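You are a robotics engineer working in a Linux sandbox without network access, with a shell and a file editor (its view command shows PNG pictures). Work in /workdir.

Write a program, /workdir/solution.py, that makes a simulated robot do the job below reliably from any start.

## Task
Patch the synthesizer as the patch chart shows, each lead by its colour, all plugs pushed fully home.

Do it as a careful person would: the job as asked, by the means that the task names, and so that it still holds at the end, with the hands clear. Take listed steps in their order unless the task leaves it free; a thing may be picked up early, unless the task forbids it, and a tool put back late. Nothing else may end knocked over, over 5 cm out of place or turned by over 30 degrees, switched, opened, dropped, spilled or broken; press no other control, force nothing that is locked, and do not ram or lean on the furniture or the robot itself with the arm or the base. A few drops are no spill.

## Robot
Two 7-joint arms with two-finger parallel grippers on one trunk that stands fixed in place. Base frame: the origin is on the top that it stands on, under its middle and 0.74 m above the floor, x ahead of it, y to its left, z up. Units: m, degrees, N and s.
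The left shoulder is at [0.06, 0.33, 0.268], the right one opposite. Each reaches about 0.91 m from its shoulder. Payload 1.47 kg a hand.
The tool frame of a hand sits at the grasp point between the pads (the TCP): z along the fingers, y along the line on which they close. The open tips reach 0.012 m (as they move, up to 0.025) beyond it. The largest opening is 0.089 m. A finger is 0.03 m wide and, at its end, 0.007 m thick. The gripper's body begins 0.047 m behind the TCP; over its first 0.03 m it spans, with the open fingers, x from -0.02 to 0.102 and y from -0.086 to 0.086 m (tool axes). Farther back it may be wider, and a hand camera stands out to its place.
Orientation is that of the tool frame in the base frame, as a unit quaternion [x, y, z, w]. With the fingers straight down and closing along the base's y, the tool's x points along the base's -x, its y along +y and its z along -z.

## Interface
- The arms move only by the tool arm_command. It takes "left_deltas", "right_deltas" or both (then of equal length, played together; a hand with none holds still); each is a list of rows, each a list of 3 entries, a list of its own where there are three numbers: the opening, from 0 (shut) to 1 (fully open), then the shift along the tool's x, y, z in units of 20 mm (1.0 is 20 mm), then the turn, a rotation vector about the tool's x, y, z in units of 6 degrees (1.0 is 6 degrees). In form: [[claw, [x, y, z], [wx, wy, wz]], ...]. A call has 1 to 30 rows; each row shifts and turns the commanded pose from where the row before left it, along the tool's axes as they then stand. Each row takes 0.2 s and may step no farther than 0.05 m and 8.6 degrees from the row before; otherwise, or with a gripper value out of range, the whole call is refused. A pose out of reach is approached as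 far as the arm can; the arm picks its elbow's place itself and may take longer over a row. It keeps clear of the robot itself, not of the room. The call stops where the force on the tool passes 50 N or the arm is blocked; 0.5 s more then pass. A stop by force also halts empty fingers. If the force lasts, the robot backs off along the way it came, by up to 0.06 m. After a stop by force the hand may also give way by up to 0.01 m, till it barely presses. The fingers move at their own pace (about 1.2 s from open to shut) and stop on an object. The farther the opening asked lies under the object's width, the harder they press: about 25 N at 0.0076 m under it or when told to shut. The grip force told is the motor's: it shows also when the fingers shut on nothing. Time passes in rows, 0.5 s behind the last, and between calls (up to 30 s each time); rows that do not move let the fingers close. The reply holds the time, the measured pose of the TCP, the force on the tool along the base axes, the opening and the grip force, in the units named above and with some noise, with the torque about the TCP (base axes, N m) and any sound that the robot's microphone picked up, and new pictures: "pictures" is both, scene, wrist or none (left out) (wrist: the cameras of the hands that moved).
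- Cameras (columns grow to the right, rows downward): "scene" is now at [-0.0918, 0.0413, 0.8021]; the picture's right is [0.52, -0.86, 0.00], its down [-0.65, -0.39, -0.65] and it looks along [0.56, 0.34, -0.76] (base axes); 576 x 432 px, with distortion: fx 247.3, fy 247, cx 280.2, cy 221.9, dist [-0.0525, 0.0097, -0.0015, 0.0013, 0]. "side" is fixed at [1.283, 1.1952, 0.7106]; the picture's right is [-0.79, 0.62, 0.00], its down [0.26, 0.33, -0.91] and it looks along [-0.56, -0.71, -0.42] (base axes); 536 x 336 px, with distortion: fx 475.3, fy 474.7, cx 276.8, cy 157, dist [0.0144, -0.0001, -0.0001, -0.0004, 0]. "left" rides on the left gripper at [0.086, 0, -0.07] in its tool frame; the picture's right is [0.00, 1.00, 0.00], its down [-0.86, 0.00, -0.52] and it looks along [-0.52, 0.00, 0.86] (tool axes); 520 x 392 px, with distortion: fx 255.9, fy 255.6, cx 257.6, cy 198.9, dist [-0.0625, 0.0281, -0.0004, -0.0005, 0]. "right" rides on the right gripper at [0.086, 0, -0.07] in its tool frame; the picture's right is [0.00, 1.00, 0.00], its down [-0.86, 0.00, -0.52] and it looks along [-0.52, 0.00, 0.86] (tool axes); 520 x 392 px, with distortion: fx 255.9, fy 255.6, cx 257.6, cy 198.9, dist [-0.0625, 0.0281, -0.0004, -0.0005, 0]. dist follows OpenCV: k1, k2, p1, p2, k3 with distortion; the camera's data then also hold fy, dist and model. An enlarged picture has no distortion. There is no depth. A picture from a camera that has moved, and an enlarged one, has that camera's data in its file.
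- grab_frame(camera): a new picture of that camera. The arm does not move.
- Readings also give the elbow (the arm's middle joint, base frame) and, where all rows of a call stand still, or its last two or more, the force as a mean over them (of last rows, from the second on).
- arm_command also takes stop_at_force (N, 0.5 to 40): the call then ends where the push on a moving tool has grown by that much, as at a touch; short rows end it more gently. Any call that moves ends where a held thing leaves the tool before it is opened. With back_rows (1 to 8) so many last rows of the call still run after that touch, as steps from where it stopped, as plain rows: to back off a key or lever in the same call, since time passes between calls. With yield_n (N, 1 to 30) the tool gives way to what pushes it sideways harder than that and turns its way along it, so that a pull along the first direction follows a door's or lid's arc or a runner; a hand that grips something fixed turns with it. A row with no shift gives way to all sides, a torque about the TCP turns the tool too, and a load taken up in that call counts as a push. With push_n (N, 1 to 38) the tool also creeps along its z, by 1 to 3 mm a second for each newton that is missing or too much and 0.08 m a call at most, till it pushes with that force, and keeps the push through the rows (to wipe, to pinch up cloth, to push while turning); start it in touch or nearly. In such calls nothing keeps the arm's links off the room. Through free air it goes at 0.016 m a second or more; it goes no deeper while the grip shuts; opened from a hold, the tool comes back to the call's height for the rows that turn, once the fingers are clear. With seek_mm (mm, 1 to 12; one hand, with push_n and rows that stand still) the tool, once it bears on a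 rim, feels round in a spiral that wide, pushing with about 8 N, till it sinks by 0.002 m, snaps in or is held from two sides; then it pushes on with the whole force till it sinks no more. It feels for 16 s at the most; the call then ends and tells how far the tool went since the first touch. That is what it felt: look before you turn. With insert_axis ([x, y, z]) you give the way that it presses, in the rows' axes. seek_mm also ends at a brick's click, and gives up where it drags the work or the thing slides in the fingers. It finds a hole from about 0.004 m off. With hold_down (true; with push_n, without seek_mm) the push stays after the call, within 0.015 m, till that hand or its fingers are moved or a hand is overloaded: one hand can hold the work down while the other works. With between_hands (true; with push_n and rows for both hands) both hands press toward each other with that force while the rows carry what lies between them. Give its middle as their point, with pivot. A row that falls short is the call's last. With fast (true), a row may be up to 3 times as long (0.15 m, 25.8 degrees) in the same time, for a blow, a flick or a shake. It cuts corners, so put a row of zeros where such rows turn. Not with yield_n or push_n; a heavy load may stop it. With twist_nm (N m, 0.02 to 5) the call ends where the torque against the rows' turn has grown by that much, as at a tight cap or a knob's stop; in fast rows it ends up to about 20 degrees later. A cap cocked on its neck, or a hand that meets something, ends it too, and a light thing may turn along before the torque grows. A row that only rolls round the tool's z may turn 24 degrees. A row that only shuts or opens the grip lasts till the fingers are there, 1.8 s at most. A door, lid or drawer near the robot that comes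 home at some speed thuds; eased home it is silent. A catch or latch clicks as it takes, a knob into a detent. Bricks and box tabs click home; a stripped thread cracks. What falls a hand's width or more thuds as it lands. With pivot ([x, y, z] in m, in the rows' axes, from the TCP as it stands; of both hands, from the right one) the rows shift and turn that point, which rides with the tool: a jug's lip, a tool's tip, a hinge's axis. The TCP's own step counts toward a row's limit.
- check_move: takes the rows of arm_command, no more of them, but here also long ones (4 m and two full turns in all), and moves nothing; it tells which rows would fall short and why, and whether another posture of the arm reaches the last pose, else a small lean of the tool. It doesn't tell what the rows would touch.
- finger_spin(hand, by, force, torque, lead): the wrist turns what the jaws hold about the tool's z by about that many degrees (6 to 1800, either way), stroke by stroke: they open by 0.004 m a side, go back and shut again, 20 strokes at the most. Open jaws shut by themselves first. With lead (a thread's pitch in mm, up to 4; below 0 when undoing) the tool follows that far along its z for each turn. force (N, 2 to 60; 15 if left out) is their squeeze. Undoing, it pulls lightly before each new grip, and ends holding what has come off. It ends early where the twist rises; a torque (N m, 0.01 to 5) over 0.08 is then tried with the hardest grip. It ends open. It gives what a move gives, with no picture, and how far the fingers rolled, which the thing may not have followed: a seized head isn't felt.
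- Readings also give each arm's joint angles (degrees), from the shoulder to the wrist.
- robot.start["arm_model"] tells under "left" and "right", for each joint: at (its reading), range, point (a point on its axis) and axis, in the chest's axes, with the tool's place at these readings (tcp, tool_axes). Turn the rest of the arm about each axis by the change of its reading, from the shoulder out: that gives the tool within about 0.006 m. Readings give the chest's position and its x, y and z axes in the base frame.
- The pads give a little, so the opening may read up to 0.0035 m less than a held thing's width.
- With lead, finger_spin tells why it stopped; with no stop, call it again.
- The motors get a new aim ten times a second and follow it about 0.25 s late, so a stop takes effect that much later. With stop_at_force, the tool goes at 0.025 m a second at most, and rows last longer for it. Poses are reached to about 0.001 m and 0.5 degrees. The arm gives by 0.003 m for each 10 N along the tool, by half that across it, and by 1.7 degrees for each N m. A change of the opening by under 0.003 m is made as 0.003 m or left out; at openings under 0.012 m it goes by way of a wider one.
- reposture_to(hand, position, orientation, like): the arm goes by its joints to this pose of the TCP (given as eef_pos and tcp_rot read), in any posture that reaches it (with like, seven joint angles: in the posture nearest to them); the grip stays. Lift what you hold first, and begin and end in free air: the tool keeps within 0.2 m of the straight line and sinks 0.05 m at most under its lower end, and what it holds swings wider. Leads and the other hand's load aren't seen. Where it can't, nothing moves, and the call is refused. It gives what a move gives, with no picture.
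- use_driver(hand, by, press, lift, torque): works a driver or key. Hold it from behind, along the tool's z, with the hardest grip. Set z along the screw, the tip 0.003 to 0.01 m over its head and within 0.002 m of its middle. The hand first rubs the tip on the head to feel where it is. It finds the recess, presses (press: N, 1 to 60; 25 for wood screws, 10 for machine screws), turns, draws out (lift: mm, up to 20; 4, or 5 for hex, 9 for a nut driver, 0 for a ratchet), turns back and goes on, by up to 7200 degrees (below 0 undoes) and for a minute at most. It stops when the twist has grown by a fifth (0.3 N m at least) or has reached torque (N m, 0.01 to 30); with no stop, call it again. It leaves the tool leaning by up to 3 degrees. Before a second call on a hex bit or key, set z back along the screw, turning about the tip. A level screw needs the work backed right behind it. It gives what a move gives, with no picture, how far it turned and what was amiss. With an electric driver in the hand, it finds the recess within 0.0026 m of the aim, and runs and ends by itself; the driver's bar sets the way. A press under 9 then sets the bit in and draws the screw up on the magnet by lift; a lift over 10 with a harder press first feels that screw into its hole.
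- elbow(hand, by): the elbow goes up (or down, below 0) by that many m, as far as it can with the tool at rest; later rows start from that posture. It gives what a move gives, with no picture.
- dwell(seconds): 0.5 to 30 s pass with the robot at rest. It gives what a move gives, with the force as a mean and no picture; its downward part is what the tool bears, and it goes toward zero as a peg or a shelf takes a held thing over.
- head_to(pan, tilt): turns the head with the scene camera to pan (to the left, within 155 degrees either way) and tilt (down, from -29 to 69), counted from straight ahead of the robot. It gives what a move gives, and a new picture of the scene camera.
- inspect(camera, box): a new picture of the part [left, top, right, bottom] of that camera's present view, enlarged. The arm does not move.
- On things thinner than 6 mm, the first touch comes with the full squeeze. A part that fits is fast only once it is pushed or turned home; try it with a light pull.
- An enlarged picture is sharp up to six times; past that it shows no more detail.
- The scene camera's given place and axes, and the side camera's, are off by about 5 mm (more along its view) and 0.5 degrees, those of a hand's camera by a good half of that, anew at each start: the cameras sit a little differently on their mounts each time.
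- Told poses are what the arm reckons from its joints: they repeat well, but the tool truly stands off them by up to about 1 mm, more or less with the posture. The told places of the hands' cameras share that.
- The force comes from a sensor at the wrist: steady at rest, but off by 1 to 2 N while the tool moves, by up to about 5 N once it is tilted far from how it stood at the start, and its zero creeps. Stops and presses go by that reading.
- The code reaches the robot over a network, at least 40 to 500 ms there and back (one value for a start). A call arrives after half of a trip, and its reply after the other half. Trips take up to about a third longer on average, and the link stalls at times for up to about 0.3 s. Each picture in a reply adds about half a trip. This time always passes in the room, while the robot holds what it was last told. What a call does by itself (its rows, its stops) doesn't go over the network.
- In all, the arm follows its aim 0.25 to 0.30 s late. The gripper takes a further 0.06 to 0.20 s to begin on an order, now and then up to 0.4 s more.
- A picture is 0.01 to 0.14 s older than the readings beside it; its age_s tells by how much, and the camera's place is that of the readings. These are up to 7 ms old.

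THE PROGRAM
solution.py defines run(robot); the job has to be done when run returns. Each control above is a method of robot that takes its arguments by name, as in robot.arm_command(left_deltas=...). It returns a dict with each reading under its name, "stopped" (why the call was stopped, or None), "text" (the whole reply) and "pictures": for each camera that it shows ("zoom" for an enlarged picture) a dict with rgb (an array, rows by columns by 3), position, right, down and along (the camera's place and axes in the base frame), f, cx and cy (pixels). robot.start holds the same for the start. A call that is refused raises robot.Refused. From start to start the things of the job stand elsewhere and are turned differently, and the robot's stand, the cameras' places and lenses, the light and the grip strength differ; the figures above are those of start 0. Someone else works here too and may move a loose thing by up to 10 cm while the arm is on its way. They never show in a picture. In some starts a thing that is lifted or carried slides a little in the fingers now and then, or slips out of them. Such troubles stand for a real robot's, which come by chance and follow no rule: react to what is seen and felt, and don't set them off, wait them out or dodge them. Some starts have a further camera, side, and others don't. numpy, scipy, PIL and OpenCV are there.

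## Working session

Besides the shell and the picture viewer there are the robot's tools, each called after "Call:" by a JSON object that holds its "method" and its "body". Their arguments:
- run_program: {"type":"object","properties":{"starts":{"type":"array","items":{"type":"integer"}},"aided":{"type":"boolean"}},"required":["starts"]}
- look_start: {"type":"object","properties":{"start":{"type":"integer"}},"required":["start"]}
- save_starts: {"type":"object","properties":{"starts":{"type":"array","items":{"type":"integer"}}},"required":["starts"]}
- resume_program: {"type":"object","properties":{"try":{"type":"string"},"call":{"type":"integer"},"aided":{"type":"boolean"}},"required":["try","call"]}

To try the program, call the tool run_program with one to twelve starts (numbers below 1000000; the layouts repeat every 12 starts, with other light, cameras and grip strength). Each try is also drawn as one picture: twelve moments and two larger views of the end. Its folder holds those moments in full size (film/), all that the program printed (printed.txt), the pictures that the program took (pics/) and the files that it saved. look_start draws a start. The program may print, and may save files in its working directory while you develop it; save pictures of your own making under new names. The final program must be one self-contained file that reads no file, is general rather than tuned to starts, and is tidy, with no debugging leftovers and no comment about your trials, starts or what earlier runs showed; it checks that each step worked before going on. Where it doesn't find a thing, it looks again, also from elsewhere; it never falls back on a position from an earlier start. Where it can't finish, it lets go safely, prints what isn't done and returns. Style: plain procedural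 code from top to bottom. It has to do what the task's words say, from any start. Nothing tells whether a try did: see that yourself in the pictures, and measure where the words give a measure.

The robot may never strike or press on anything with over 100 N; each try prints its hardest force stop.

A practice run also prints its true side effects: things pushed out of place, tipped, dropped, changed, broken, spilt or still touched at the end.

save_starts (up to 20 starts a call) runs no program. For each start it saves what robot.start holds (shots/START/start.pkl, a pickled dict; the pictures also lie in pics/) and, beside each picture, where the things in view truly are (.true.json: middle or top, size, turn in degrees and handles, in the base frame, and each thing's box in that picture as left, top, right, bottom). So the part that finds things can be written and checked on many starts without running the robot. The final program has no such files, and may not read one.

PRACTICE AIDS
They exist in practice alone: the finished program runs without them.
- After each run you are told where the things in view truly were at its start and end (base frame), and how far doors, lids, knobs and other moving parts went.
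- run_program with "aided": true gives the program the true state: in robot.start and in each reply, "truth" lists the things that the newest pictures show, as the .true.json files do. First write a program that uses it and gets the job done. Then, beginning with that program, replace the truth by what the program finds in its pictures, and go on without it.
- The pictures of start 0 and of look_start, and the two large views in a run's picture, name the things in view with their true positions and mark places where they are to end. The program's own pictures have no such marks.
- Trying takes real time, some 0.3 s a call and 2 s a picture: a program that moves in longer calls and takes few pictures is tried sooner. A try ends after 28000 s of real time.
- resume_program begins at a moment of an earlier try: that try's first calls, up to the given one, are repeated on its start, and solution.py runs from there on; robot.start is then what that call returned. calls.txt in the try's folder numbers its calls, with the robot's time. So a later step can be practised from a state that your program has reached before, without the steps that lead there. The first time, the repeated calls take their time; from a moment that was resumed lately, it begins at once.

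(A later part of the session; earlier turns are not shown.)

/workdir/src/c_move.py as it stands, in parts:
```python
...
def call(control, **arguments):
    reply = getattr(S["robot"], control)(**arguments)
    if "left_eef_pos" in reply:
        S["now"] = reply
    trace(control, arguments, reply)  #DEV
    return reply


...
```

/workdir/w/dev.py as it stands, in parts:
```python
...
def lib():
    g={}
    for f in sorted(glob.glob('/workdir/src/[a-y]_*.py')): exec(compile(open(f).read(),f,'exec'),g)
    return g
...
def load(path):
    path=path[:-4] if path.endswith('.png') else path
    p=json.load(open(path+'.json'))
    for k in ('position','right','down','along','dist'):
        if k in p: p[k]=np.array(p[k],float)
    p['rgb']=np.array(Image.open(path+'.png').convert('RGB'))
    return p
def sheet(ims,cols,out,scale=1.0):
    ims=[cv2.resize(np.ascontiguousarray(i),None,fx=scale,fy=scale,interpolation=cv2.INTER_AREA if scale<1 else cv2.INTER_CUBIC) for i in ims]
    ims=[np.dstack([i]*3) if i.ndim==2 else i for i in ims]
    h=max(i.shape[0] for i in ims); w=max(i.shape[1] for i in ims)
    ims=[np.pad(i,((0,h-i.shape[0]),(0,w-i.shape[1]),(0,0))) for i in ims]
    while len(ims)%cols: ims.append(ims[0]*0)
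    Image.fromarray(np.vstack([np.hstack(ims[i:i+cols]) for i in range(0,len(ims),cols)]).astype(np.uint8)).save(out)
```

```bash
cd /workdir; ls runs/009_start0/pics | grep png | tr '\n' ' '; grep -h -i "leant\|press\|heard" runs/009_*/printed.txt | head; cd w; python3 - <<'E'
from dev import *
P='/workdir/runs/009_start%d/pics/'
sheet([load(P%i+'006_left')['rgb'][::-1,::-1] for i in range(12)],4,'a.png',0.75)
sheet([load(P%i+'003_scene')['rgb'] for i in range(12)],4,'b.png',0.68)
E
```

```text
000_left.png 000_right.png 000_scene.png 000_side.png 004_scene.png 005_zoom.png 007_left.png 008_zoom.png 010_left.png 012_zoom.png 015_left.png 018_left.png 019_zoom.png 022_zoom.png 025_zoom.png 027_scene.png 028_zoom.png 029_left.png 031_scene.png 032_zoom.png 033_left.png 035_scene.png 036_zoom.png 037_left.png 039_scene.png 040_zoom.png 041_left.png 043_scene.png 044_zoom.png 045_left.png 047_scene.png 048_zoom.png 049_left.png 050_zoom.png 051_zoom.png 053_right.png Traceback (most recent call last):
  File "<stdin>", line 3, in <module>
  File "/workdir/w/dev.py", line 14, in load
    p=json.load(open(path+'.json'))
                ~~~~^^^^^^^^^^^^^^
FileNotFoundError: [Errno 2] No such file or directory: '/workdir/runs/009_start0/pics/006_left.json'
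```

View /workdir/w/a.png

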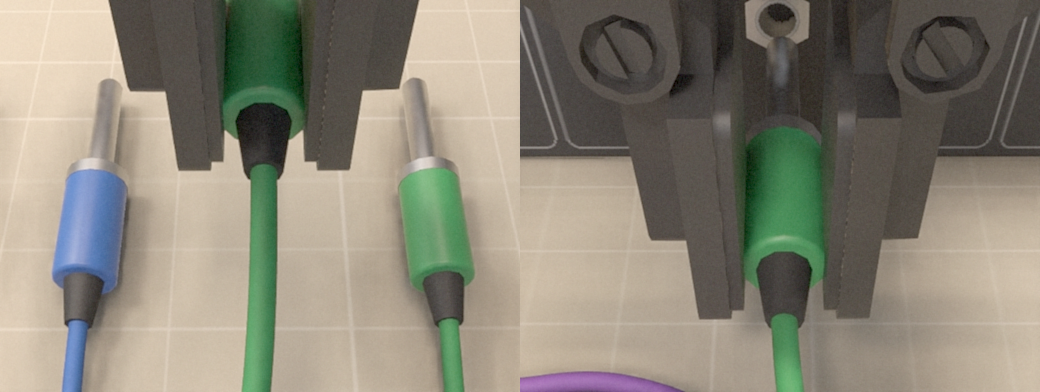

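View /workdir/w/b.png

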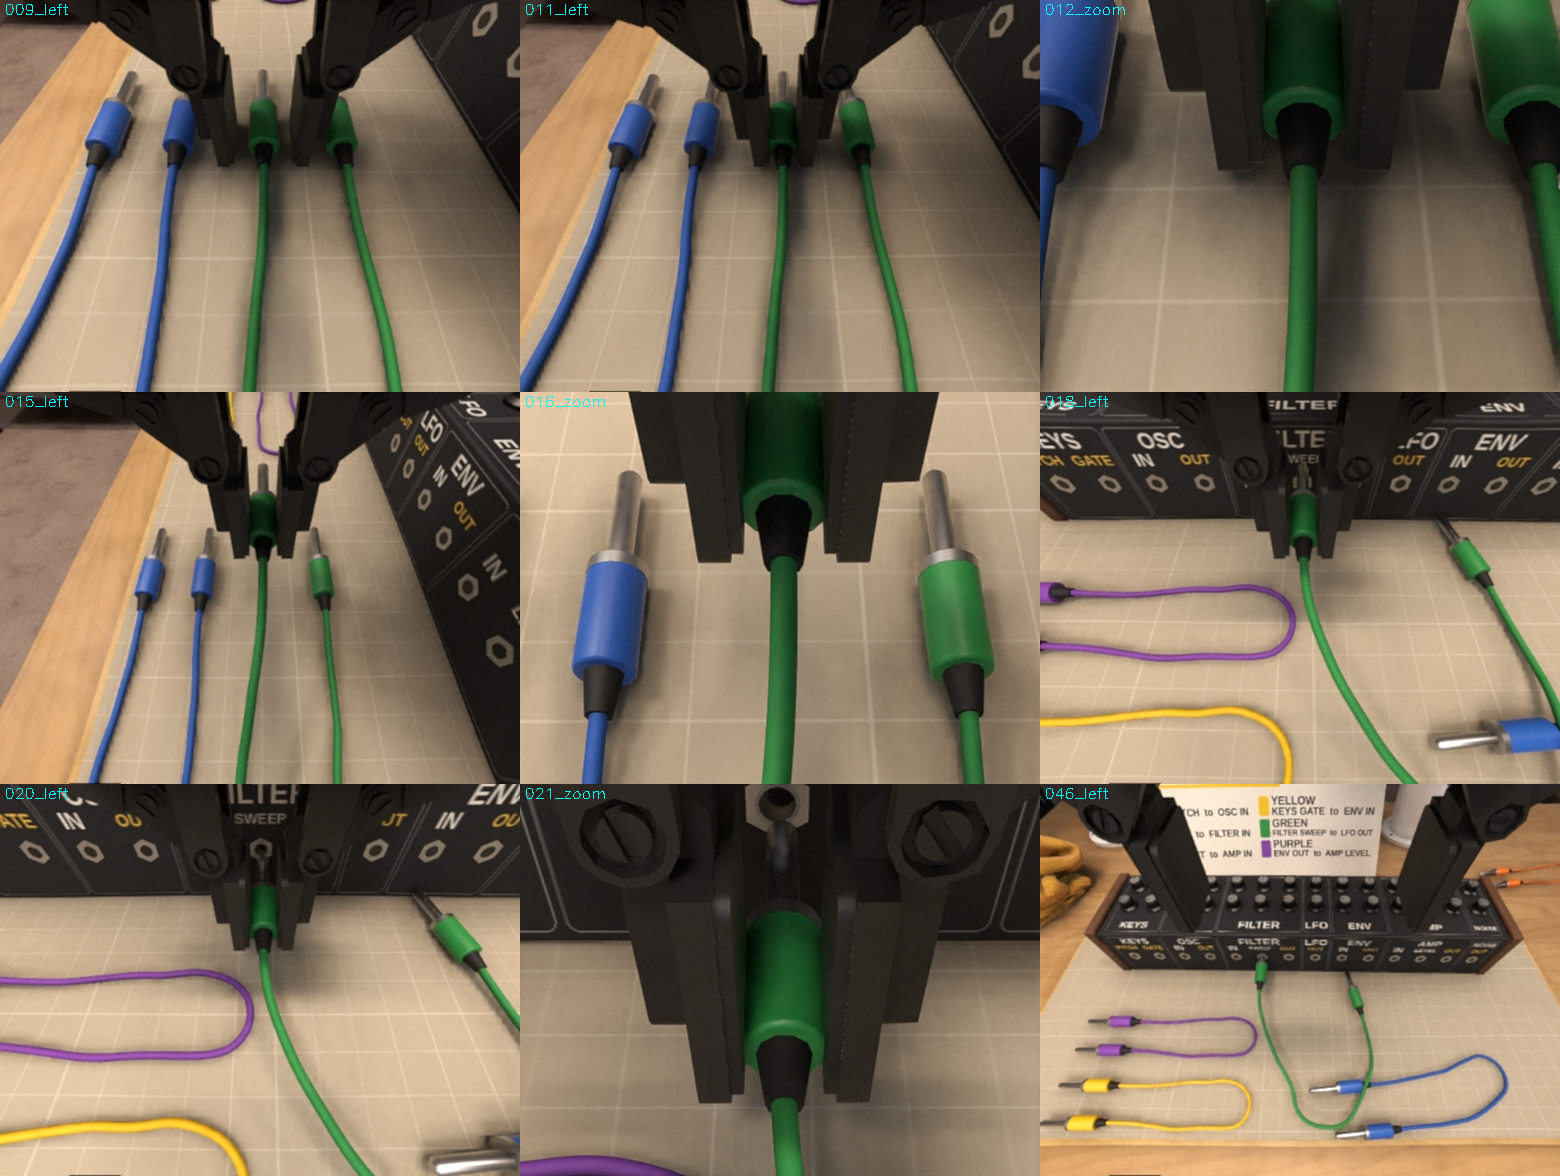

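```bash
cd /workdir/w; cat >> dev.py <<'E'
def pics(run,i):
    return [f for f in sorted(glob.glob(f'/workdir/runs/{run:03d}_start{i}/pics/*.png')) if '/000_' not in f]
E
python3 - <<'E' && echo ok
from dev import *
print([len(pics(9,i)) for i in range(12)])
sheet([load(pics(9,i)[2])['rgb'][::-1,::-1] for i in range(0,12,2)]+[load(pics(9,i)[0])['rgb'][20:412,28:548] for i in range(1,12,2)],4,'a.png',0.75)
E
```

```text
[32, 32, 32, 32, 32, 32, 32, 32, 32, 32, 32, 32]
ok
```

View /workdir/w/a.png

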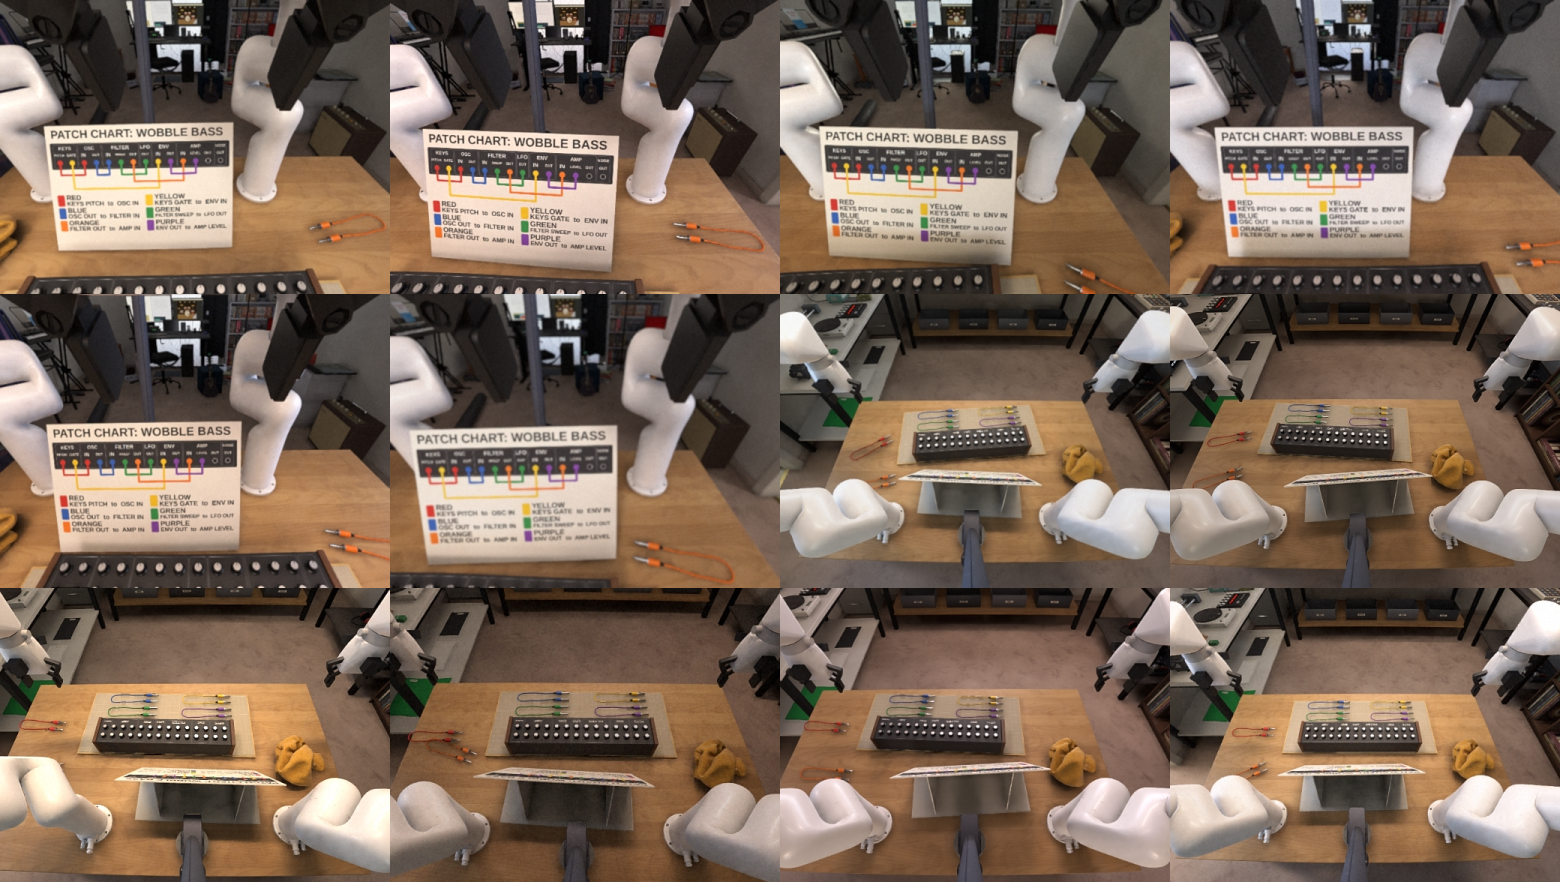

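```bash
cd /workdir; cat > src/d_cam.py <<'E'
# ---------------------------------------------------------------- cameras

def photo(camera):
    return call("grab_frame", camera=camera)["pictures"][camera]


def close_up(camera, view, points, margin=10):
    """An enlarged picture of what a camera's present view shows round some places."""
    height, width = view["rgb"].shape[:2]
    pixels = project(view, np.array(points))
    low, high = pixels.min(axis=0) - margin, pixels.max(axis=0) + margin
    size = np.array([width, height]) * np.clip(((high - low) / [width, height]).max(), 1 / 6, 1)
    corner = np.clip((low + high - size) / 2, 0, [width, height] - size)
    box = [int(v) for v in np.r_[corner, corner + size]]
    return call("inspect", camera=camera, box=box)["pictures"]["zoom"]


def optics(view):
    matrix = np.array([[view["f"], 0, view["cx"]], [0, view.get("fy", view["f"]), view["cy"]], [0, 0, 1.0]])
    axes = np.array([view["right"], view["down"], view["along"]], float)
    return matrix, np.array(view.get("dist", np.zeros(5)), float), axes


def project(view, points):
    """The pixels of places; those behind or far beside the camera fall outside the picture."""
    matrix, (k1, k2, p1, p2, k3), axes = optics(view)
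    seen = (points - view["position"]) @ axes.T
    depth = np.maximum(seen[..., 2], 1e-4)
    x, y = np.clip(seen[..., 0] / depth, -2, 2), np.clip(seen[..., 1] / depth, -2, 2)
    r = x * x + y * y
    gain = 1 + r * (k1 + r * (k2 + r * k3))
    u = x * gain + 2 * p1 * x * y + p2 * (r + 2 * x * x)
    v = y * gain + p1 * (r + 2 * y * y) + 2 * p2 * x * y
    return np.stack([u * matrix[0, 0] + matrix[0, 2], v * matrix[1, 1] + matrix[1, 2]], axis=-1)


def rays(view, pixels):
    matrix, dist, axes = optics(view)
    flat = cv2.undistortPoints(np.array(pixels, float).reshape(-1, 1, 2), matrix, dist).reshape(-1, 2)
    ways = np.c_[flat, np.ones(len(flat))] @ axes
    return ways / np.linalg.norm(ways, axis=1, keepdims=True)


def at_height(view, pixels, height):
    ways = rays(view, pixels)
    return view["position"] + ways * ((height - view["position"][2]) / ways[:, 2:])


def sample(view, image, points, outside=0):
    """The values of an image of a view at a two-dimensional array of places."""
    pixels = project(view, points).astype(np.float32)
    return cv2.remap(image, pixels[..., 0], pixels[..., 1], cv2.INTER_LINEAR,
                     borderMode=cv2.BORDER_CONSTANT, borderValue=outside)


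def grid(origin, across, along, us, vs):
    return origin + np.asarray(us)[None, :, None] * across + np.asarray(vs)[:, None, None] * along


def grey(view):
    return cv2.cvtColor(view["rgb"], cv2.COLOR_RGB2GRAY).astype(np.float32)


def morph(image, how, width, height=None):
    if height is None:
        return cv2.morphologyEx(image, how, cv2.getStructuringElement(cv2.MORPH_ELLIPSE, (width, width)))
    return cv2.morphologyEx(image, how, np.ones((height, width), np.uint8))


def outlines(mask):
    found = cv2.findContours(mask.astype(np.uint8), cv2.RETR_EXTERNAL, cv2.CHAIN_APPROX_NONE)[0]
    return sorted(found, key=cv2.contourArea, reverse=True)


E
cd w; cat > t11.py <<'E'
from dev import *
g=lib(); globals().update(g)
def strip_corners(view,tall):
    image=grey(view); white=np.percentile(image,97)
    closed=morph(image,cv2.MORPH_CLOSE,1,tall)
    mask=((image<0.5*closed)&(closed>0.6*white)).astype(np.uint8)
    mask=morph(mask,cv2.MORPH_OPEN,max(3,tall//6),2)
    best=None
    for o in outlines(mask)[:3]:
        m=np.zeros_like(mask); cv2.drawContours(m,[o],-1,1,-1)
        m=morph(morph(m,cv2.MORPH_CLOSE,tall//3,1),cv2.MORPH_OPEN,tall//2,tall//4)
        for o2 in outlines(m)[:1]:
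            _,size,_=cv2.minAreaRect(o2)
            if 4<max(size)/min(size)<10:
                pts=o2[:,0].astype(float); way=np.linalg.svd(pts-pts.mean(0),full_matrices=False)[2][0]; way*=np.sign(way[0]); nrm=np.array([-way[1],way[0]])
                return np.array([pts[np.argmax(pts@(a*way+b*nrm))] for a,b in((1,1),(-1,1),(-1,-1),(1,-1))]),m
    return None,mask
ims=[]
for i in range(12):
    v=load(pics(9,i)[2]); c,m=strip_corners(v,55); im=v['rgb'].copy()
    print(i,None if c is None else c.tolist())
    if c is not None:
        H=cv2.getPerspectiveTransform(c.astype(np.float32),np.float32([[0,0],[560,0],[560,90],[0,90]]))
        ims.append(cv2.warpPerspective(im,np.array([[1,0,20],[0,1,20],[0,0,1.]])@H,(600,130)))
        P=at_height(v,c[:2],0.222); print('   ',P,np.linalg.norm(P[0]-P[1]))
sheet(ims,2,'a.png')
E
python3 t11.py
```

```text
0 [[452.0, 200.0], [234.0, 203.0], [230.0, 171.0], [450.0, 168.0]]
    [[ 0.1251 -0.1949  0.222 ]
 [ 0.1183  0.1816  0.222 ]] 0.3765775916693932
1 [[451.0, 202.0], [233.0, 197.0], [223.0, 162.0], [450.0, 171.0]]
    [[ 0.1158 -0.2022  0.222 ]
 [ 0.1318  0.1793  0.222 ]] 0.3818625751297839
2 [[469.0, 194.0], [224.0, 166.0], [224.0, 149.0], [468.0, 163.0]]
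    [[ 0.1394 -0.2206  0.222 ]
 [ 0.2043  0.1856  0.222 ]] 0.41132445976699294
3 [[470.0, 191.0], [225.0, 185.0], [225.0, 170.0], [467.0, 158.0]]
    [[ 0.1464 -0.2146  0.222 ]
 [ 0.1627  0.1913  0.222 ]] 0.40617052010947713
4 [[459.0, 197.0], [212.0, 173.0], [213.0, 156.0], [458.0, 165.0]]
    [[ 0.1337 -0.2021  0.222 ]
 [ 0.1904  0.2078  0.222 ]] 0.4138025050554733
5 None
6 [[451.0, 196.0], [204.0, 179.0], [205.0, 162.0], [449.0, 163.0]]
    [[ 0.1333 -0.1895  0.222 ]
 [ 0.1784  0.2215  0.222 ]] 0.4134687308234786
7 [[442.0, 200.0], [203.0, 177.0], [204.0, 161.0], [440.0, 168.0]]
    [[ 0.1251 -0.1759  0.222 ]
 [ 0.1834  0.2234  0.222 ]] 0.4036130066081431
8 [[449.0, 193.0], [205.0, 179.0], [205.0, 164.0], [446.0, 160.0]]
    [[ 0.1431 -0.1785  0.222 ]
 [ 0.1772  0.2218  0.222 ]] 0.4018002733715291
9 [[472.0, 189.0], [241.0, 195.0], [237.0, 161.0], [468.0, 154.0]]
    [[ 0.1542 -0.2141  0.222 ]
 [ 0.1366  0.1661  0.222 ]] 0.38062738940581514
10 [[483.0, 184.0], [225.0, 172.0], [225.0, 155.0], [479.0, 150.0]]
    [[ 0.1673 -0.2233  0.222 ]
 [ 0.1949  0.1869  0.222 ]] 0.4110973234693895
11 [[461.0, 195.0], [212.0, 180.0], [212.0, 164.0], [459.0, 160.0]]
    [[ 0.1359 -0.2033  0.222 ]
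 [ 0.1753  0.2106  0.222 ]] 0.4158339673481803
```

View /workdir/w/a.png

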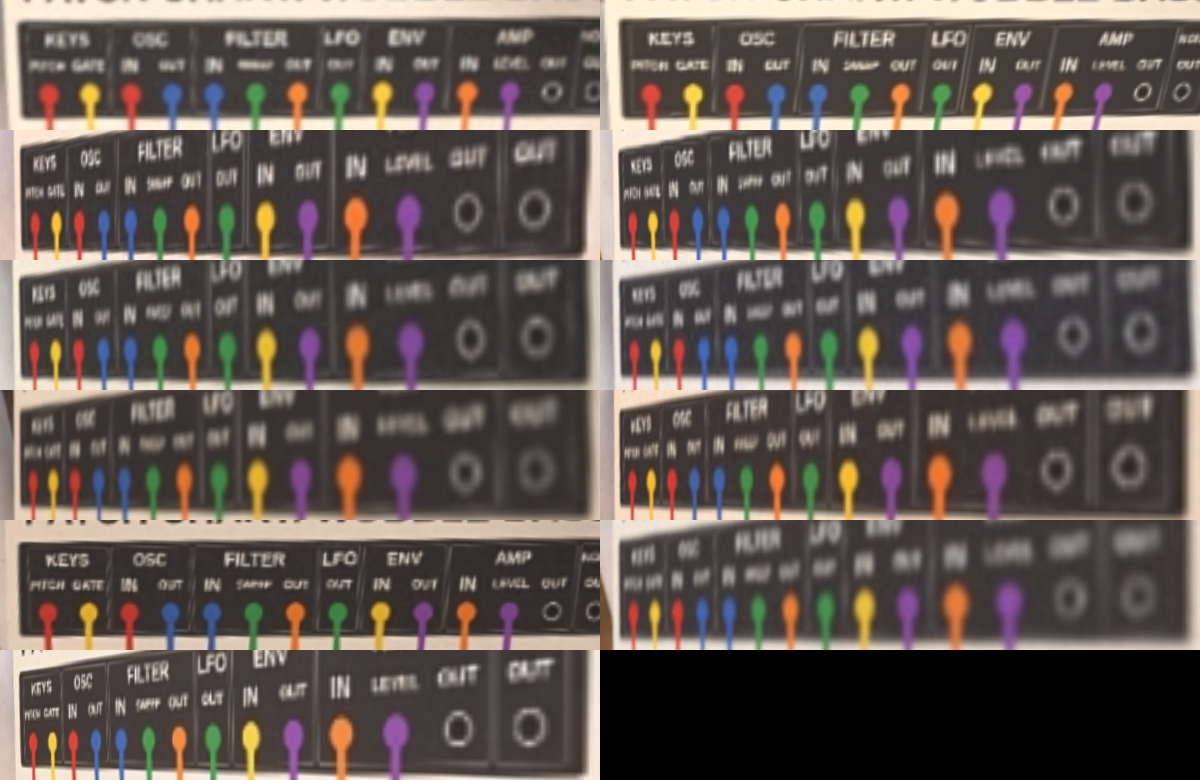

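```bash
cd /workdir; ls; ls src w runs | head -120; cat build.py; cat src/a_head.py src/b_arm.py
```

```text
build.py
pics
runs
shots
solution.py
src
start0
w
runs:
002_start0
003_start0
004_start0
005_start0
006_start0
007_start0
008_start0
008_start12
008_start24
009_start0
009_start1
009_start10
009_start11
009_start2
009_start3
009_start4
009_start5
009_start6
009_start7
009_start8
009_start9

src:
a_head.py
b_arm.py
c_move.py
d_cam.py
y_dev.py

w:
a.png
b.png
base.py
cam.py
dev.py
e1.py
exp.py
head.py
kin.py
m.py
mont.py
scene0.png
scene1.png
scene2.png
side0.png
side1.png
side2.png
t1.py
t10.py
t11.py
t2.py
t3.py
t4.py
t5.py
t6.py
t7.py
t8.py
t9.py
import sys,glob,re
main=sys.argv[1] if len(sys.argv)>1 and sys.argv[1].endswith('.py') else 'src/z_main.py'
text=''.join(open(f).read() for f in sorted(glob.glob('src/[a-y]_*.py')))+open(main).read()
if 'final' in sys.argv:
    text=''.join(l for l in text.splitlines(True) if '#DEV' not in l)
    text=re.sub(r'\n{4,}','\n\n\n',text).rstrip()+'\n'
compile(text,'solution.py','exec')
open('solution.py','w').write(text); print(len(text.splitlines()),'lines')
"""Patch the synthesizer as its patch chart shows.

A hand camera reads the chart and finds the jacks. Each lead is then taken
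plug by plug: one hand sets the plug in its jack and pushes it home while the
other one braces the synthesizer from behind. Lengths are in metres, angles in
degrees and forces in newtons.
"""
import cv2
import numpy as np
from scipy.optimize import least_squares
from scipy.spatial.transform import Rotation

HANDS = ("left", "right")
SIDE = {"left": 1.0, "right": -1.0}
OTHER = {"left": "right", "right": "left"}
UP = np.array([0.0, 0.0, 1.0])
STILL = [0.0, 0.0, 0.0]

# The hand.
FULL_OPENING = 0.089
FINGER_TIP = 0.025
LEAST_CLEARANCE = 0.016

# What is known so far: the last readings, the arms, the chart, the panel and the leads.
S = {}


class Setback(Exception):
    """A step did not work out and has to be tried anew."""


# ---------------------------------------------------------------- arm geometry

def unit(v):
    return np.asarray(v, float) / np.linalg.norm(v)


def wrap(angle):
    return (angle + 180.0) % 360.0 - 180.0


def heading(v):
    return float(np.degrees(np.arctan2(v[1], v[0])))


def level(yaw):
    return np.array([np.cos(np.radians(yaw)), np.sin(np.radians(yaw)), 0.0])


def turn(vector):
    """The matrix of a rotation vector given in degrees."""
    return cv2.Rodrigues(np.radians(np.asarray(vector, float)))[0]


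def turn_between(start, end):
    """The rotation vector, in degrees and in the axes of start, that leads to end."""
    return Rotation.from_matrix(start.T @ end).as_rotvec(degrees=True)


def tool_down(yaw, tilt=0.0, roll=0.0):
    """Fingers down, the camera's side toward yaw; tilt swings them away from it, roll to its left."""
    return turn([0, 0, yaw]) @ np.diag([1.0, -1.0, -1.0]) @ turn([0, -tilt, 0]) @ turn([roll, 0, 0])


def load_arm(start, hand):
    model = start["arm_model"][hand]
    chest = np.array(start["chest position"])
    return {"at": np.array(model["at"]), "range": np.array(model["range"]),
            "points": np.array(model["point"]) + chest,
            "axes": np.array([unit(a) for a in model["axis"]]),
            "tcp": np.array(model["tcp"]) + chest,
            "tool": Rotation.from_matrix(np.array(model["tool_axes"]).T).as_matrix(),
            "flipped": model["at"][0] < -30.0}


def forward(hand, joints):
    """The tool's place and axes, and a point on and the direction of each joint's axis."""
    arm = S["arms"][hand]
    R, shift, points, axes = np.eye(3), np.zeros(3), [], []
    for point, axis, angle in zip(arm["points"], arm["axes"], joints - arm["at"]):
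        points.append(R @ point + shift)
        axes.append(R @ axis)
        step = turn(axis * angle)
        shift = shift + R @ (point - step @ point)
        R = R @ step
    return R @ arm["tcp"] + shift, R @ arm["tool"], np.array(points), np.array(axes)


def settle(hand, joints, p, R, first=0):
    """Joint angles for a pose by least motion of the joints from `first` on, or None."""
    joints = np.array(joints, float)
    for _ in range(25):
        here, now, points, axes = forward(hand, joints)
        error = np.r_[p - here, 0.3 * Rotation.from_matrix(R @ now.T).as_rotvec()]
        if np.abs(error).max() < 2e-4:
            return joints
        J = np.vstack([np.cross(axes, here - points).T, 0.3 * axes.T])[:, first:]
        step = np.degrees(J.T @ np.linalg.solve(J @ J.T + 2e-5 * np.eye(6), error))
        joints[first:] += step / max(1.0, np.abs(step).max() / 20.0)
    return None


def within_range(hand, joints):
    limits = S["arms"][hand]["range"]
    return bool(np.minimum(joints - limits[:, 0], limits[:, 1] - joints).min() > 7.0 and joints[3] > 40.0)


def follow(hand, joints, p, R):
    """The posture that straight rows from a posture to a pose end in, or None."""
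    start, turned = forward(hand, joints)[:2]
    vector = turn_between(turned, R)
    steps = int(1 + max(np.linalg.norm(p - start) / 0.04, np.linalg.norm(vector) / 12.0))
    for share in np.arange(1, steps + 1) / steps:
        joints = settle(hand, joints, start + (p - start) * share, turned @ turn(vector * share))
        if joints is None or not within_range(hand, joints):
            return None
    return joints


def postures(hand, p, R):
    """Elbow-up postures for a pose, the most usual first; near the shoulder the wrist may fold under."""
    arm = S["arms"][hand]
    offset = p - 0.25 * R[:, 2] - arm["points"][0]
    bearing = -SIDE[hand] * heading(offset)
    if np.linalg.norm(offset) > 0.72:
        return
    seeds = [(10.0, 105.0, 0.0, 60.0)]
    if np.linalg.norm(offset) < 0.36:
        seeds = [(-20.0, 155.0, -20.0, 35.0), (-5.0, 155.0, 160.0, -25.0), (-5.0, 155.0, -160.0, -25.0)]
    for lean, elbow, twist, wrist in seeds:
        for shoulder in (50.0, 42.0, 60.0, 34.0, 70.0, 82.0, 100.0):
            joints = np.array([shoulder, lean, bearing - shoulder, elbow, twist, wrist, 0.0])
            joints[6] = SIDE[hand] * wrap(heading(R[:, 0]) - heading(forward(hand, joints)[1][:, 0]))
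            joints = settle(hand, joints, p, R, first=1)
            if joints is None:
                continue
            if arm["flipped"]:
                joints[:3] = joints[0] - 180.0, -joints[1], joints[2] + 180.0
            joints[[2, 4, 6]] = wrap(joints[[2, 4, 6]])
            if within_range(hand, joints) and forward(hand, joints)[2][3][2] > 0.33:
                yield joints


def arm_balls(hand, joints):
    """Rows of x, y, z and radius that roughly fill the arm and the hand's body."""
    p, R, points, axes = forward(hand, joints)
    upper, bulge = -SIDE[hand] * axes[2], -SIDE[hand] * axes[1]
    balls = [np.r_[points[1] + upper * s, 0.053] for s in (0.06, 0.11, 0.16, 0.22, 0.28)]
    balls += [np.r_[points[1] + bulge * b + upper * s, 0.066]
              for b, s in ((0.09, 0.0), (0.09, 0.05), (0.09, 0.105), (0.045, 0.13))]
    balls += [np.r_[points[3] + (points[5] - points[3]) * s, 0.065] for s in (0, 0.25, 0.5, 0.75, 1)]
    balls += [np.r_[p - R[:, 2] * s, r] for s, r in ((0.085, 0.042), (0.14, 0.042), (0.22, 0.052))]
    balls.append(np.r_[p + R @ [0.086, 0.0, -0.07], 0.025])
    return np.array(balls)


def clearance(hand, joints, other=None):
    """How far a posture keeps from the chart and from the other arm."""
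    balls = arm_balls(hand, joints)
    others = arm_balls(OTHER[hand], joints_now(OTHER[hand]) if other is None else other)
    gaps = np.linalg.norm(balls[:, None, :3] - others[:, :3], axis=2) - balls[:, 3:] - others[:, 3]
    if "chart" not in S:
        return float(gaps.min())
    corner, across, slope = S["chart"]
    away = balls[:, :3] - corner
    for side in (across, slope):
        away -= np.clip(away @ side / (side @ side), 0, 1)[:, None] * side
    return float(min(gaps.min(), (np.linalg.norm(away, axis=1) - balls[:, 3]).min()))


def best_posture(hand, p, R, other=None):
    """A posture for a pose that keeps well clear, or None."""
    best, widest = None, LEAST_CLEARANCE
    for joints in postures(hand, np.asarray(p, float), R):
        clear = clearance(hand, joints, other)
        if clear > 0.03:
            return joints
        if clear > widest:
            best, widest = joints, clear
    return best
```

```bash
cd /workdir; cat src/c_move.py src/d_cam.py src/y_dev.py; cat w/dev.py; cat w/e1.py
```

```text
# ---------------------------------------------------------------- moving

def call(control, **arguments):
    reply = getattr(S["robot"], control)(**arguments)
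    if "left_eef_pos" in reply:
        S["now"] = reply
    trace(control, arguments, reply)  #DEV
    return reply


def pose(hand):
    return (np.array(S["now"][hand + "_eef_pos"]),
            Rotation.from_quat(S["now"][hand + "_tcp_rot"]).as_matrix())


def joints_now(hand):
    return np.array(S["now"][hand + "_joint angles"])


def force(hand):
    return np.array(S["now"][hand + "_contact_force"])


def grip_width(hand):
    return S["now"][hand + "_grip_width"]


def row(hand, shift=STILL, spin=STILL):
    """One row from a shift in metres and a turn in degrees, both in the tool's axes."""
    return [S["claw"][hand], [float(v) / 0.02 for v in shift], [float(v) / 6.0 for v in spin]]


def play(hand, rows, **options):
    for first in range(0, len(rows), 30):
        reply = call("arm_command", **{hand + "_deltas": rows[first:first + 30]}, **options)
        if reply["stopped"]:
            break
    return reply


def set_grip(hand, width):
    S["claw"][hand] = float(width) / FULL_OPENING
    return play(hand, [row(hand)])


def glide(hand, p, R=None, step=0.04, **options):
    """Move the tool along a straight line."""
    here, now = pose(hand)
    vector = np.zeros(3) if R is None else turn_between(now, R)
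    count = int(1 + max(np.linalg.norm(p - here) / step, np.linalg.norm(vector) / 8.0))
    rows = []
    for _ in range(count):
        rows.append(row(hand, now.T @ (p - here) / count, vector / count))
        now = now @ turn(vector / count)
    return play(hand, rows, **options)


def rise(hand, height):
    here = pose(hand)[0]
    if here[2] < height - 0.005:
        glide(hand, np.array([here[0], here[1], height]))


def swing(hand, joints):
    """Go to a posture by the joints; both ends have to be in free air."""
    p, R = forward(hand, joints)[:2]
    try:
        call("reposture_to", hand=hand, position=[float(v) for v in p],
             orientation=[float(v) for v in Rotation.from_matrix(R).as_quat()],
             like=[float(v) for v in joints])
    except S["robot"].Refused as refusal:
        raise Setback(f"the {hand} arm finds no way: {refusal}")
    if np.linalg.norm(pose(hand)[0] - p) > 0.01:
        raise Setback(f"the {hand} arm did not get there")


def go(hand, p, R):
    joints = best_posture(hand, p, R)
    if joints is None:
        raise Setback(f"a place is out of the {hand} arm's reach")
    swing(hand, joints)


def park(hand):
    joints = S["arms"][hand]["rest"]
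    if np.abs(joints_now(hand) - joints).max() > 10.0:
        rise(hand, 0.17)
        swing(hand, joints)


def wake(robot):
    S.clear()
    S.update(robot=robot, now=robot.start, claw={hand: 1.0 for hand in HANDS},
             arms={hand: load_arm(robot.start, hand) for hand in HANDS})
    for hand in HANDS:
        place = np.array([0.42, 0.46 * SIDE[hand], 0.30])
        S["arms"][hand]["rest"] = next(postures(hand, place, tool_down(0.0)))


# ---------------------------------------------------------------- cameras

def photo(camera):
    return call("grab_frame", camera=camera)["pictures"][camera]


def close_up(camera, view, points, margin=10):
    """An enlarged picture of what a camera's present view shows round some places."""
    height, width = view["rgb"].shape[:2]
    pixels = project(view, np.array(points))
    low, high = pixels.min(axis=0) - margin, pixels.max(axis=0) + margin
    size = np.array([width, height]) * np.clip(((high - low) / [width, height]).max(), 1 / 6, 1)
    corner = np.clip((low + high - size) / 2, 0, [width, height] - size)
    box = [int(v) for v in np.r_[corner, corner + size]]
    return call("inspect", camera=camera, box=box)["pictures"]["zoom"]


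def optics(view):
    matrix = np.array([[view["f"], 0, view["cx"]], [0, view.get("fy", view["f"]), view["cy"]], [0, 0, 1.0]])
    axes = np.array([view["right"], view["down"], view["along"]], float)
    return matrix, np.array(view.get("dist", np.zeros(5)), float), axes


def project(view, points):
    """The pixels of places; those behind or far beside the camera fall outside the picture."""
    matrix, (k1, k2, p1, p2, k3), axes = optics(view)
    seen = (points - view["position"]) @ axes.T
    depth = np.maximum(seen[..., 2], 1e-4)
    x, y = np.clip(seen[..., 0] / depth, -2, 2), np.clip(seen[..., 1] / depth, -2, 2)
    r = x * x + y * y
    gain = 1 + r * (k1 + r * (k2 + r * k3))
    u = x * gain + 2 * p1 * x * y + p2 * (r + 2 * x * x)
    v = y * gain + p1 * (r + 2 * y * y) + 2 * p2 * x * y
    return np.stack([u * matrix[0, 0] + matrix[0, 2], v * matrix[1, 1] + matrix[1, 2]], axis=-1)


def rays(view, pixels):
    matrix, dist, axes = optics(view)
    flat = cv2.undistortPoints(np.array(pixels, float).reshape(-1, 1, 2), matrix, dist).reshape(-1, 2)
    ways = np.c_[flat, np.ones(len(flat))] @ axes
    return ways / np.linalg.norm(ways, axis=1, keepdims=True)


def at_height(view, pixels, height):
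    ways = rays(view, pixels)
    return view["position"] + ways * ((height - view["position"][2]) / ways[:, 2:])


def sample(view, image, points, outside=0):
    """The values of an image of a view at a two-dimensional array of places."""
    pixels = project(view, points).astype(np.float32)
    return cv2.remap(image, pixels[..., 0], pixels[..., 1], cv2.INTER_LINEAR,
                     borderMode=cv2.BORDER_CONSTANT, borderValue=outside)


def grid(origin, across, along, us, vs):
    return origin + np.asarray(us)[None, :, None] * across + np.asarray(vs)[:, None, None] * along


def grey(view):
    return cv2.cvtColor(view["rgb"], cv2.COLOR_RGB2GRAY).astype(np.float32)


def morph(image, how, width, height=None):
    if height is None:
        return cv2.morphologyEx(image, how, cv2.getStructuringElement(cv2.MORPH_ELLIPSE, (width, width)))
    return cv2.morphologyEx(image, how, np.ones((height, width), np.uint8))


def outlines(mask):
    found = cv2.findContours(mask.astype(np.uint8), cv2.RETR_EXTERNAL, cv2.CHAIN_APPROX_NONE)[0]
    return sorted(found, key=cv2.contourArea, reverse=True)


def log(*a):  #DEV
    print("%6.1f" % S["now"]["time"], *[np.round(v, 4).tolist() if isinstance(v, (np.ndarray, float)) else v for v in a], flush=True)  #DEV
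def trace(control, arguments, reply):  #DEV
    S["calls"] = S.get("calls", 0) + 1  #DEV
    notes = [l for l in reply.get("text", "").split("\n") if not l.startswith(("left_", "right_", "chest", "head pan", "time", "hardest"))]  #DEV
    hand = arguments.get("hand") or ("left" if "left_deltas" in arguments else "right" if "right_deltas" in arguments else None)  #DEV
    if hand:  #DEV
        log("   #%d" % S["calls"], control[:3], hand[0].upper(), reply[hand + "_eef_pos"], [int(v) for v in reply[hand + "_joint angles"]], "F", reply[hand + "_contact_force"], reply[hand + "_grip_width"], reply["stopped"] or "", notes or "")  #DEV
    else:  #DEV
        log("   #%d" % S["calls"], control, arguments.get("camera", ""), notes if control != "inspect" and notes else "")  #DEV
import sys,pickle,glob,json,numpy as np,cv2
from PIL import Image
np.set_printoptions(precision=4,suppress=True,linewidth=220)
def lib():
    g={}
    for f in sorted(glob.glob('/workdir/src/[a-y]_*.py')): exec(compile(open(f).read(),f,'exec'),g)
    return g
def start(g,i):
    st=pickle.load(open(f'/workdir/shots/{i%12}/start.pkl','rb'))
    g['S']['arms']={h:g['load_arm'](st,h) for h in g['HANDS']}; g['S']['now']=st
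    return st
def load(path):
    path=path[:-4] if path.endswith('.png') else path
    p=json.load(open(path+'.json'))
    for k in ('position','right','down','along','dist'):
        if k in p: p[k]=np.array(p[k],float)
    p['rgb']=np.array(Image.open(path+'.png').convert('RGB'))
    return p
def sheet(ims,cols,out,scale=1.0):
    ims=[cv2.resize(np.ascontiguousarray(i),None,fx=scale,fy=scale,interpolation=cv2.INTER_AREA if scale<1 else cv2.INTER_CUBIC) for i in ims]
    ims=[np.dstack([i]*3) if i.ndim==2 else i for i in ims]
    h=max(i.shape[0] for i in ims); w=max(i.shape[1] for i in ims)
    ims=[np.pad(i,((0,h-i.shape[0]),(0,w-i.shape[1]),(0,0))) for i in ims]
    while len(ims)%cols: ims.append(ims[0]*0)
    Image.fromarray(np.vstack([np.hstack(ims[i:i+cols]) for i in range(0,len(ims),cols)]).astype(np.uint8)).save(out)
def pics(run,i):
    return [f for f in sorted(glob.glob(f'/workdir/runs/{run:03d}_start{i}/pics/*.png')) if '/000_' not in f]
def tr(r,name='green patch plug'):
    return [np.array(t['centre']) for t in r.get('truth',[]) if name in t['name']]
def run(robot):
    wake(robot)
    for h in HANDS: park(h)
    r=call('head_to',pan=0,tilt=58)
    G=sorted(tr(r) if len(tr(r))==2 else tr(robot.start),key=lambda p:p[0]); log(G)
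    call('inspect',camera='scene',box=[120,110,440,350])
    go('left',(0.364,0.14,0.447),tool_down(0,22)); call('grab_frame',camera='left'); call('inspect',camera='left',box=[100,60,420,300])
    n=unit(G[1]-G[0]); t=np.cross(UP,n); yaw=heading(n)
    J6=G[0]-0.072*n-0.134*t; J6[2]=0.048
    def at(u,v,z): 
        p=J6+(u-6)*0.034*t+v*n; p[2]=z; return p
    go('left',at(9,0.11,0.2),tool_down(yaw)); call('grab_frame',camera='left')
    call('inspect',camera='left',box=[100,120,420,360])
    P=G[1]+0.016*t
    S['claw']['left']=0.3
    go('left',P+[0,0,0.11],tool_down(yaw+90)); set_grip('left',0.027); call('grab_frame',camera='left')
    glide('left',P+[0,0,0.065]); call('grab_frame',camera='left'); call('inspect',camera='left',box=[170,190,346,322])
    glide('left',P+[0,0,0.02]); set_grip('left',0); call('inspect',camera='left',box=[190,215,326,317])
    glide('left',P+[0,0,0.24]); call('inspect',camera='left',box=[190,215,326,317])
    def look():
        r=call('grab_frame',camera='scene'); log('T',[np.round([(p-J6)@t/0.034+6,(p-J6)@n,p[2]],3).tolist() for p in tr(r)])
        call('inspect',camera='scene',box=[180,60,380,210]); call('grab_frame',camera='left')
    go('left',at(7.5,0.09,0.38),tool_down(yaw,0,-15)); look()
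    call('dwell',seconds=1); look()
    glide('left',at(7.5,0.09,0.25),tool_down(yaw));look()
    glide('left',at(7.5,0.09,0.15),tool_down(yaw));look()
    glide('left',at(6,0.06,0.12),tool_down(yaw));look()
    glide('left',at(6,0.06,0.068),tool_down(yaw));look()
    call('inspect',camera='left',box=[150,200,366,362])
    call('inspect',camera='left',box=[200,240,316,327])
    go('right',(0.55,-0.3,0.2),tool_down(0)); call('grab_frame',camera='right')
```

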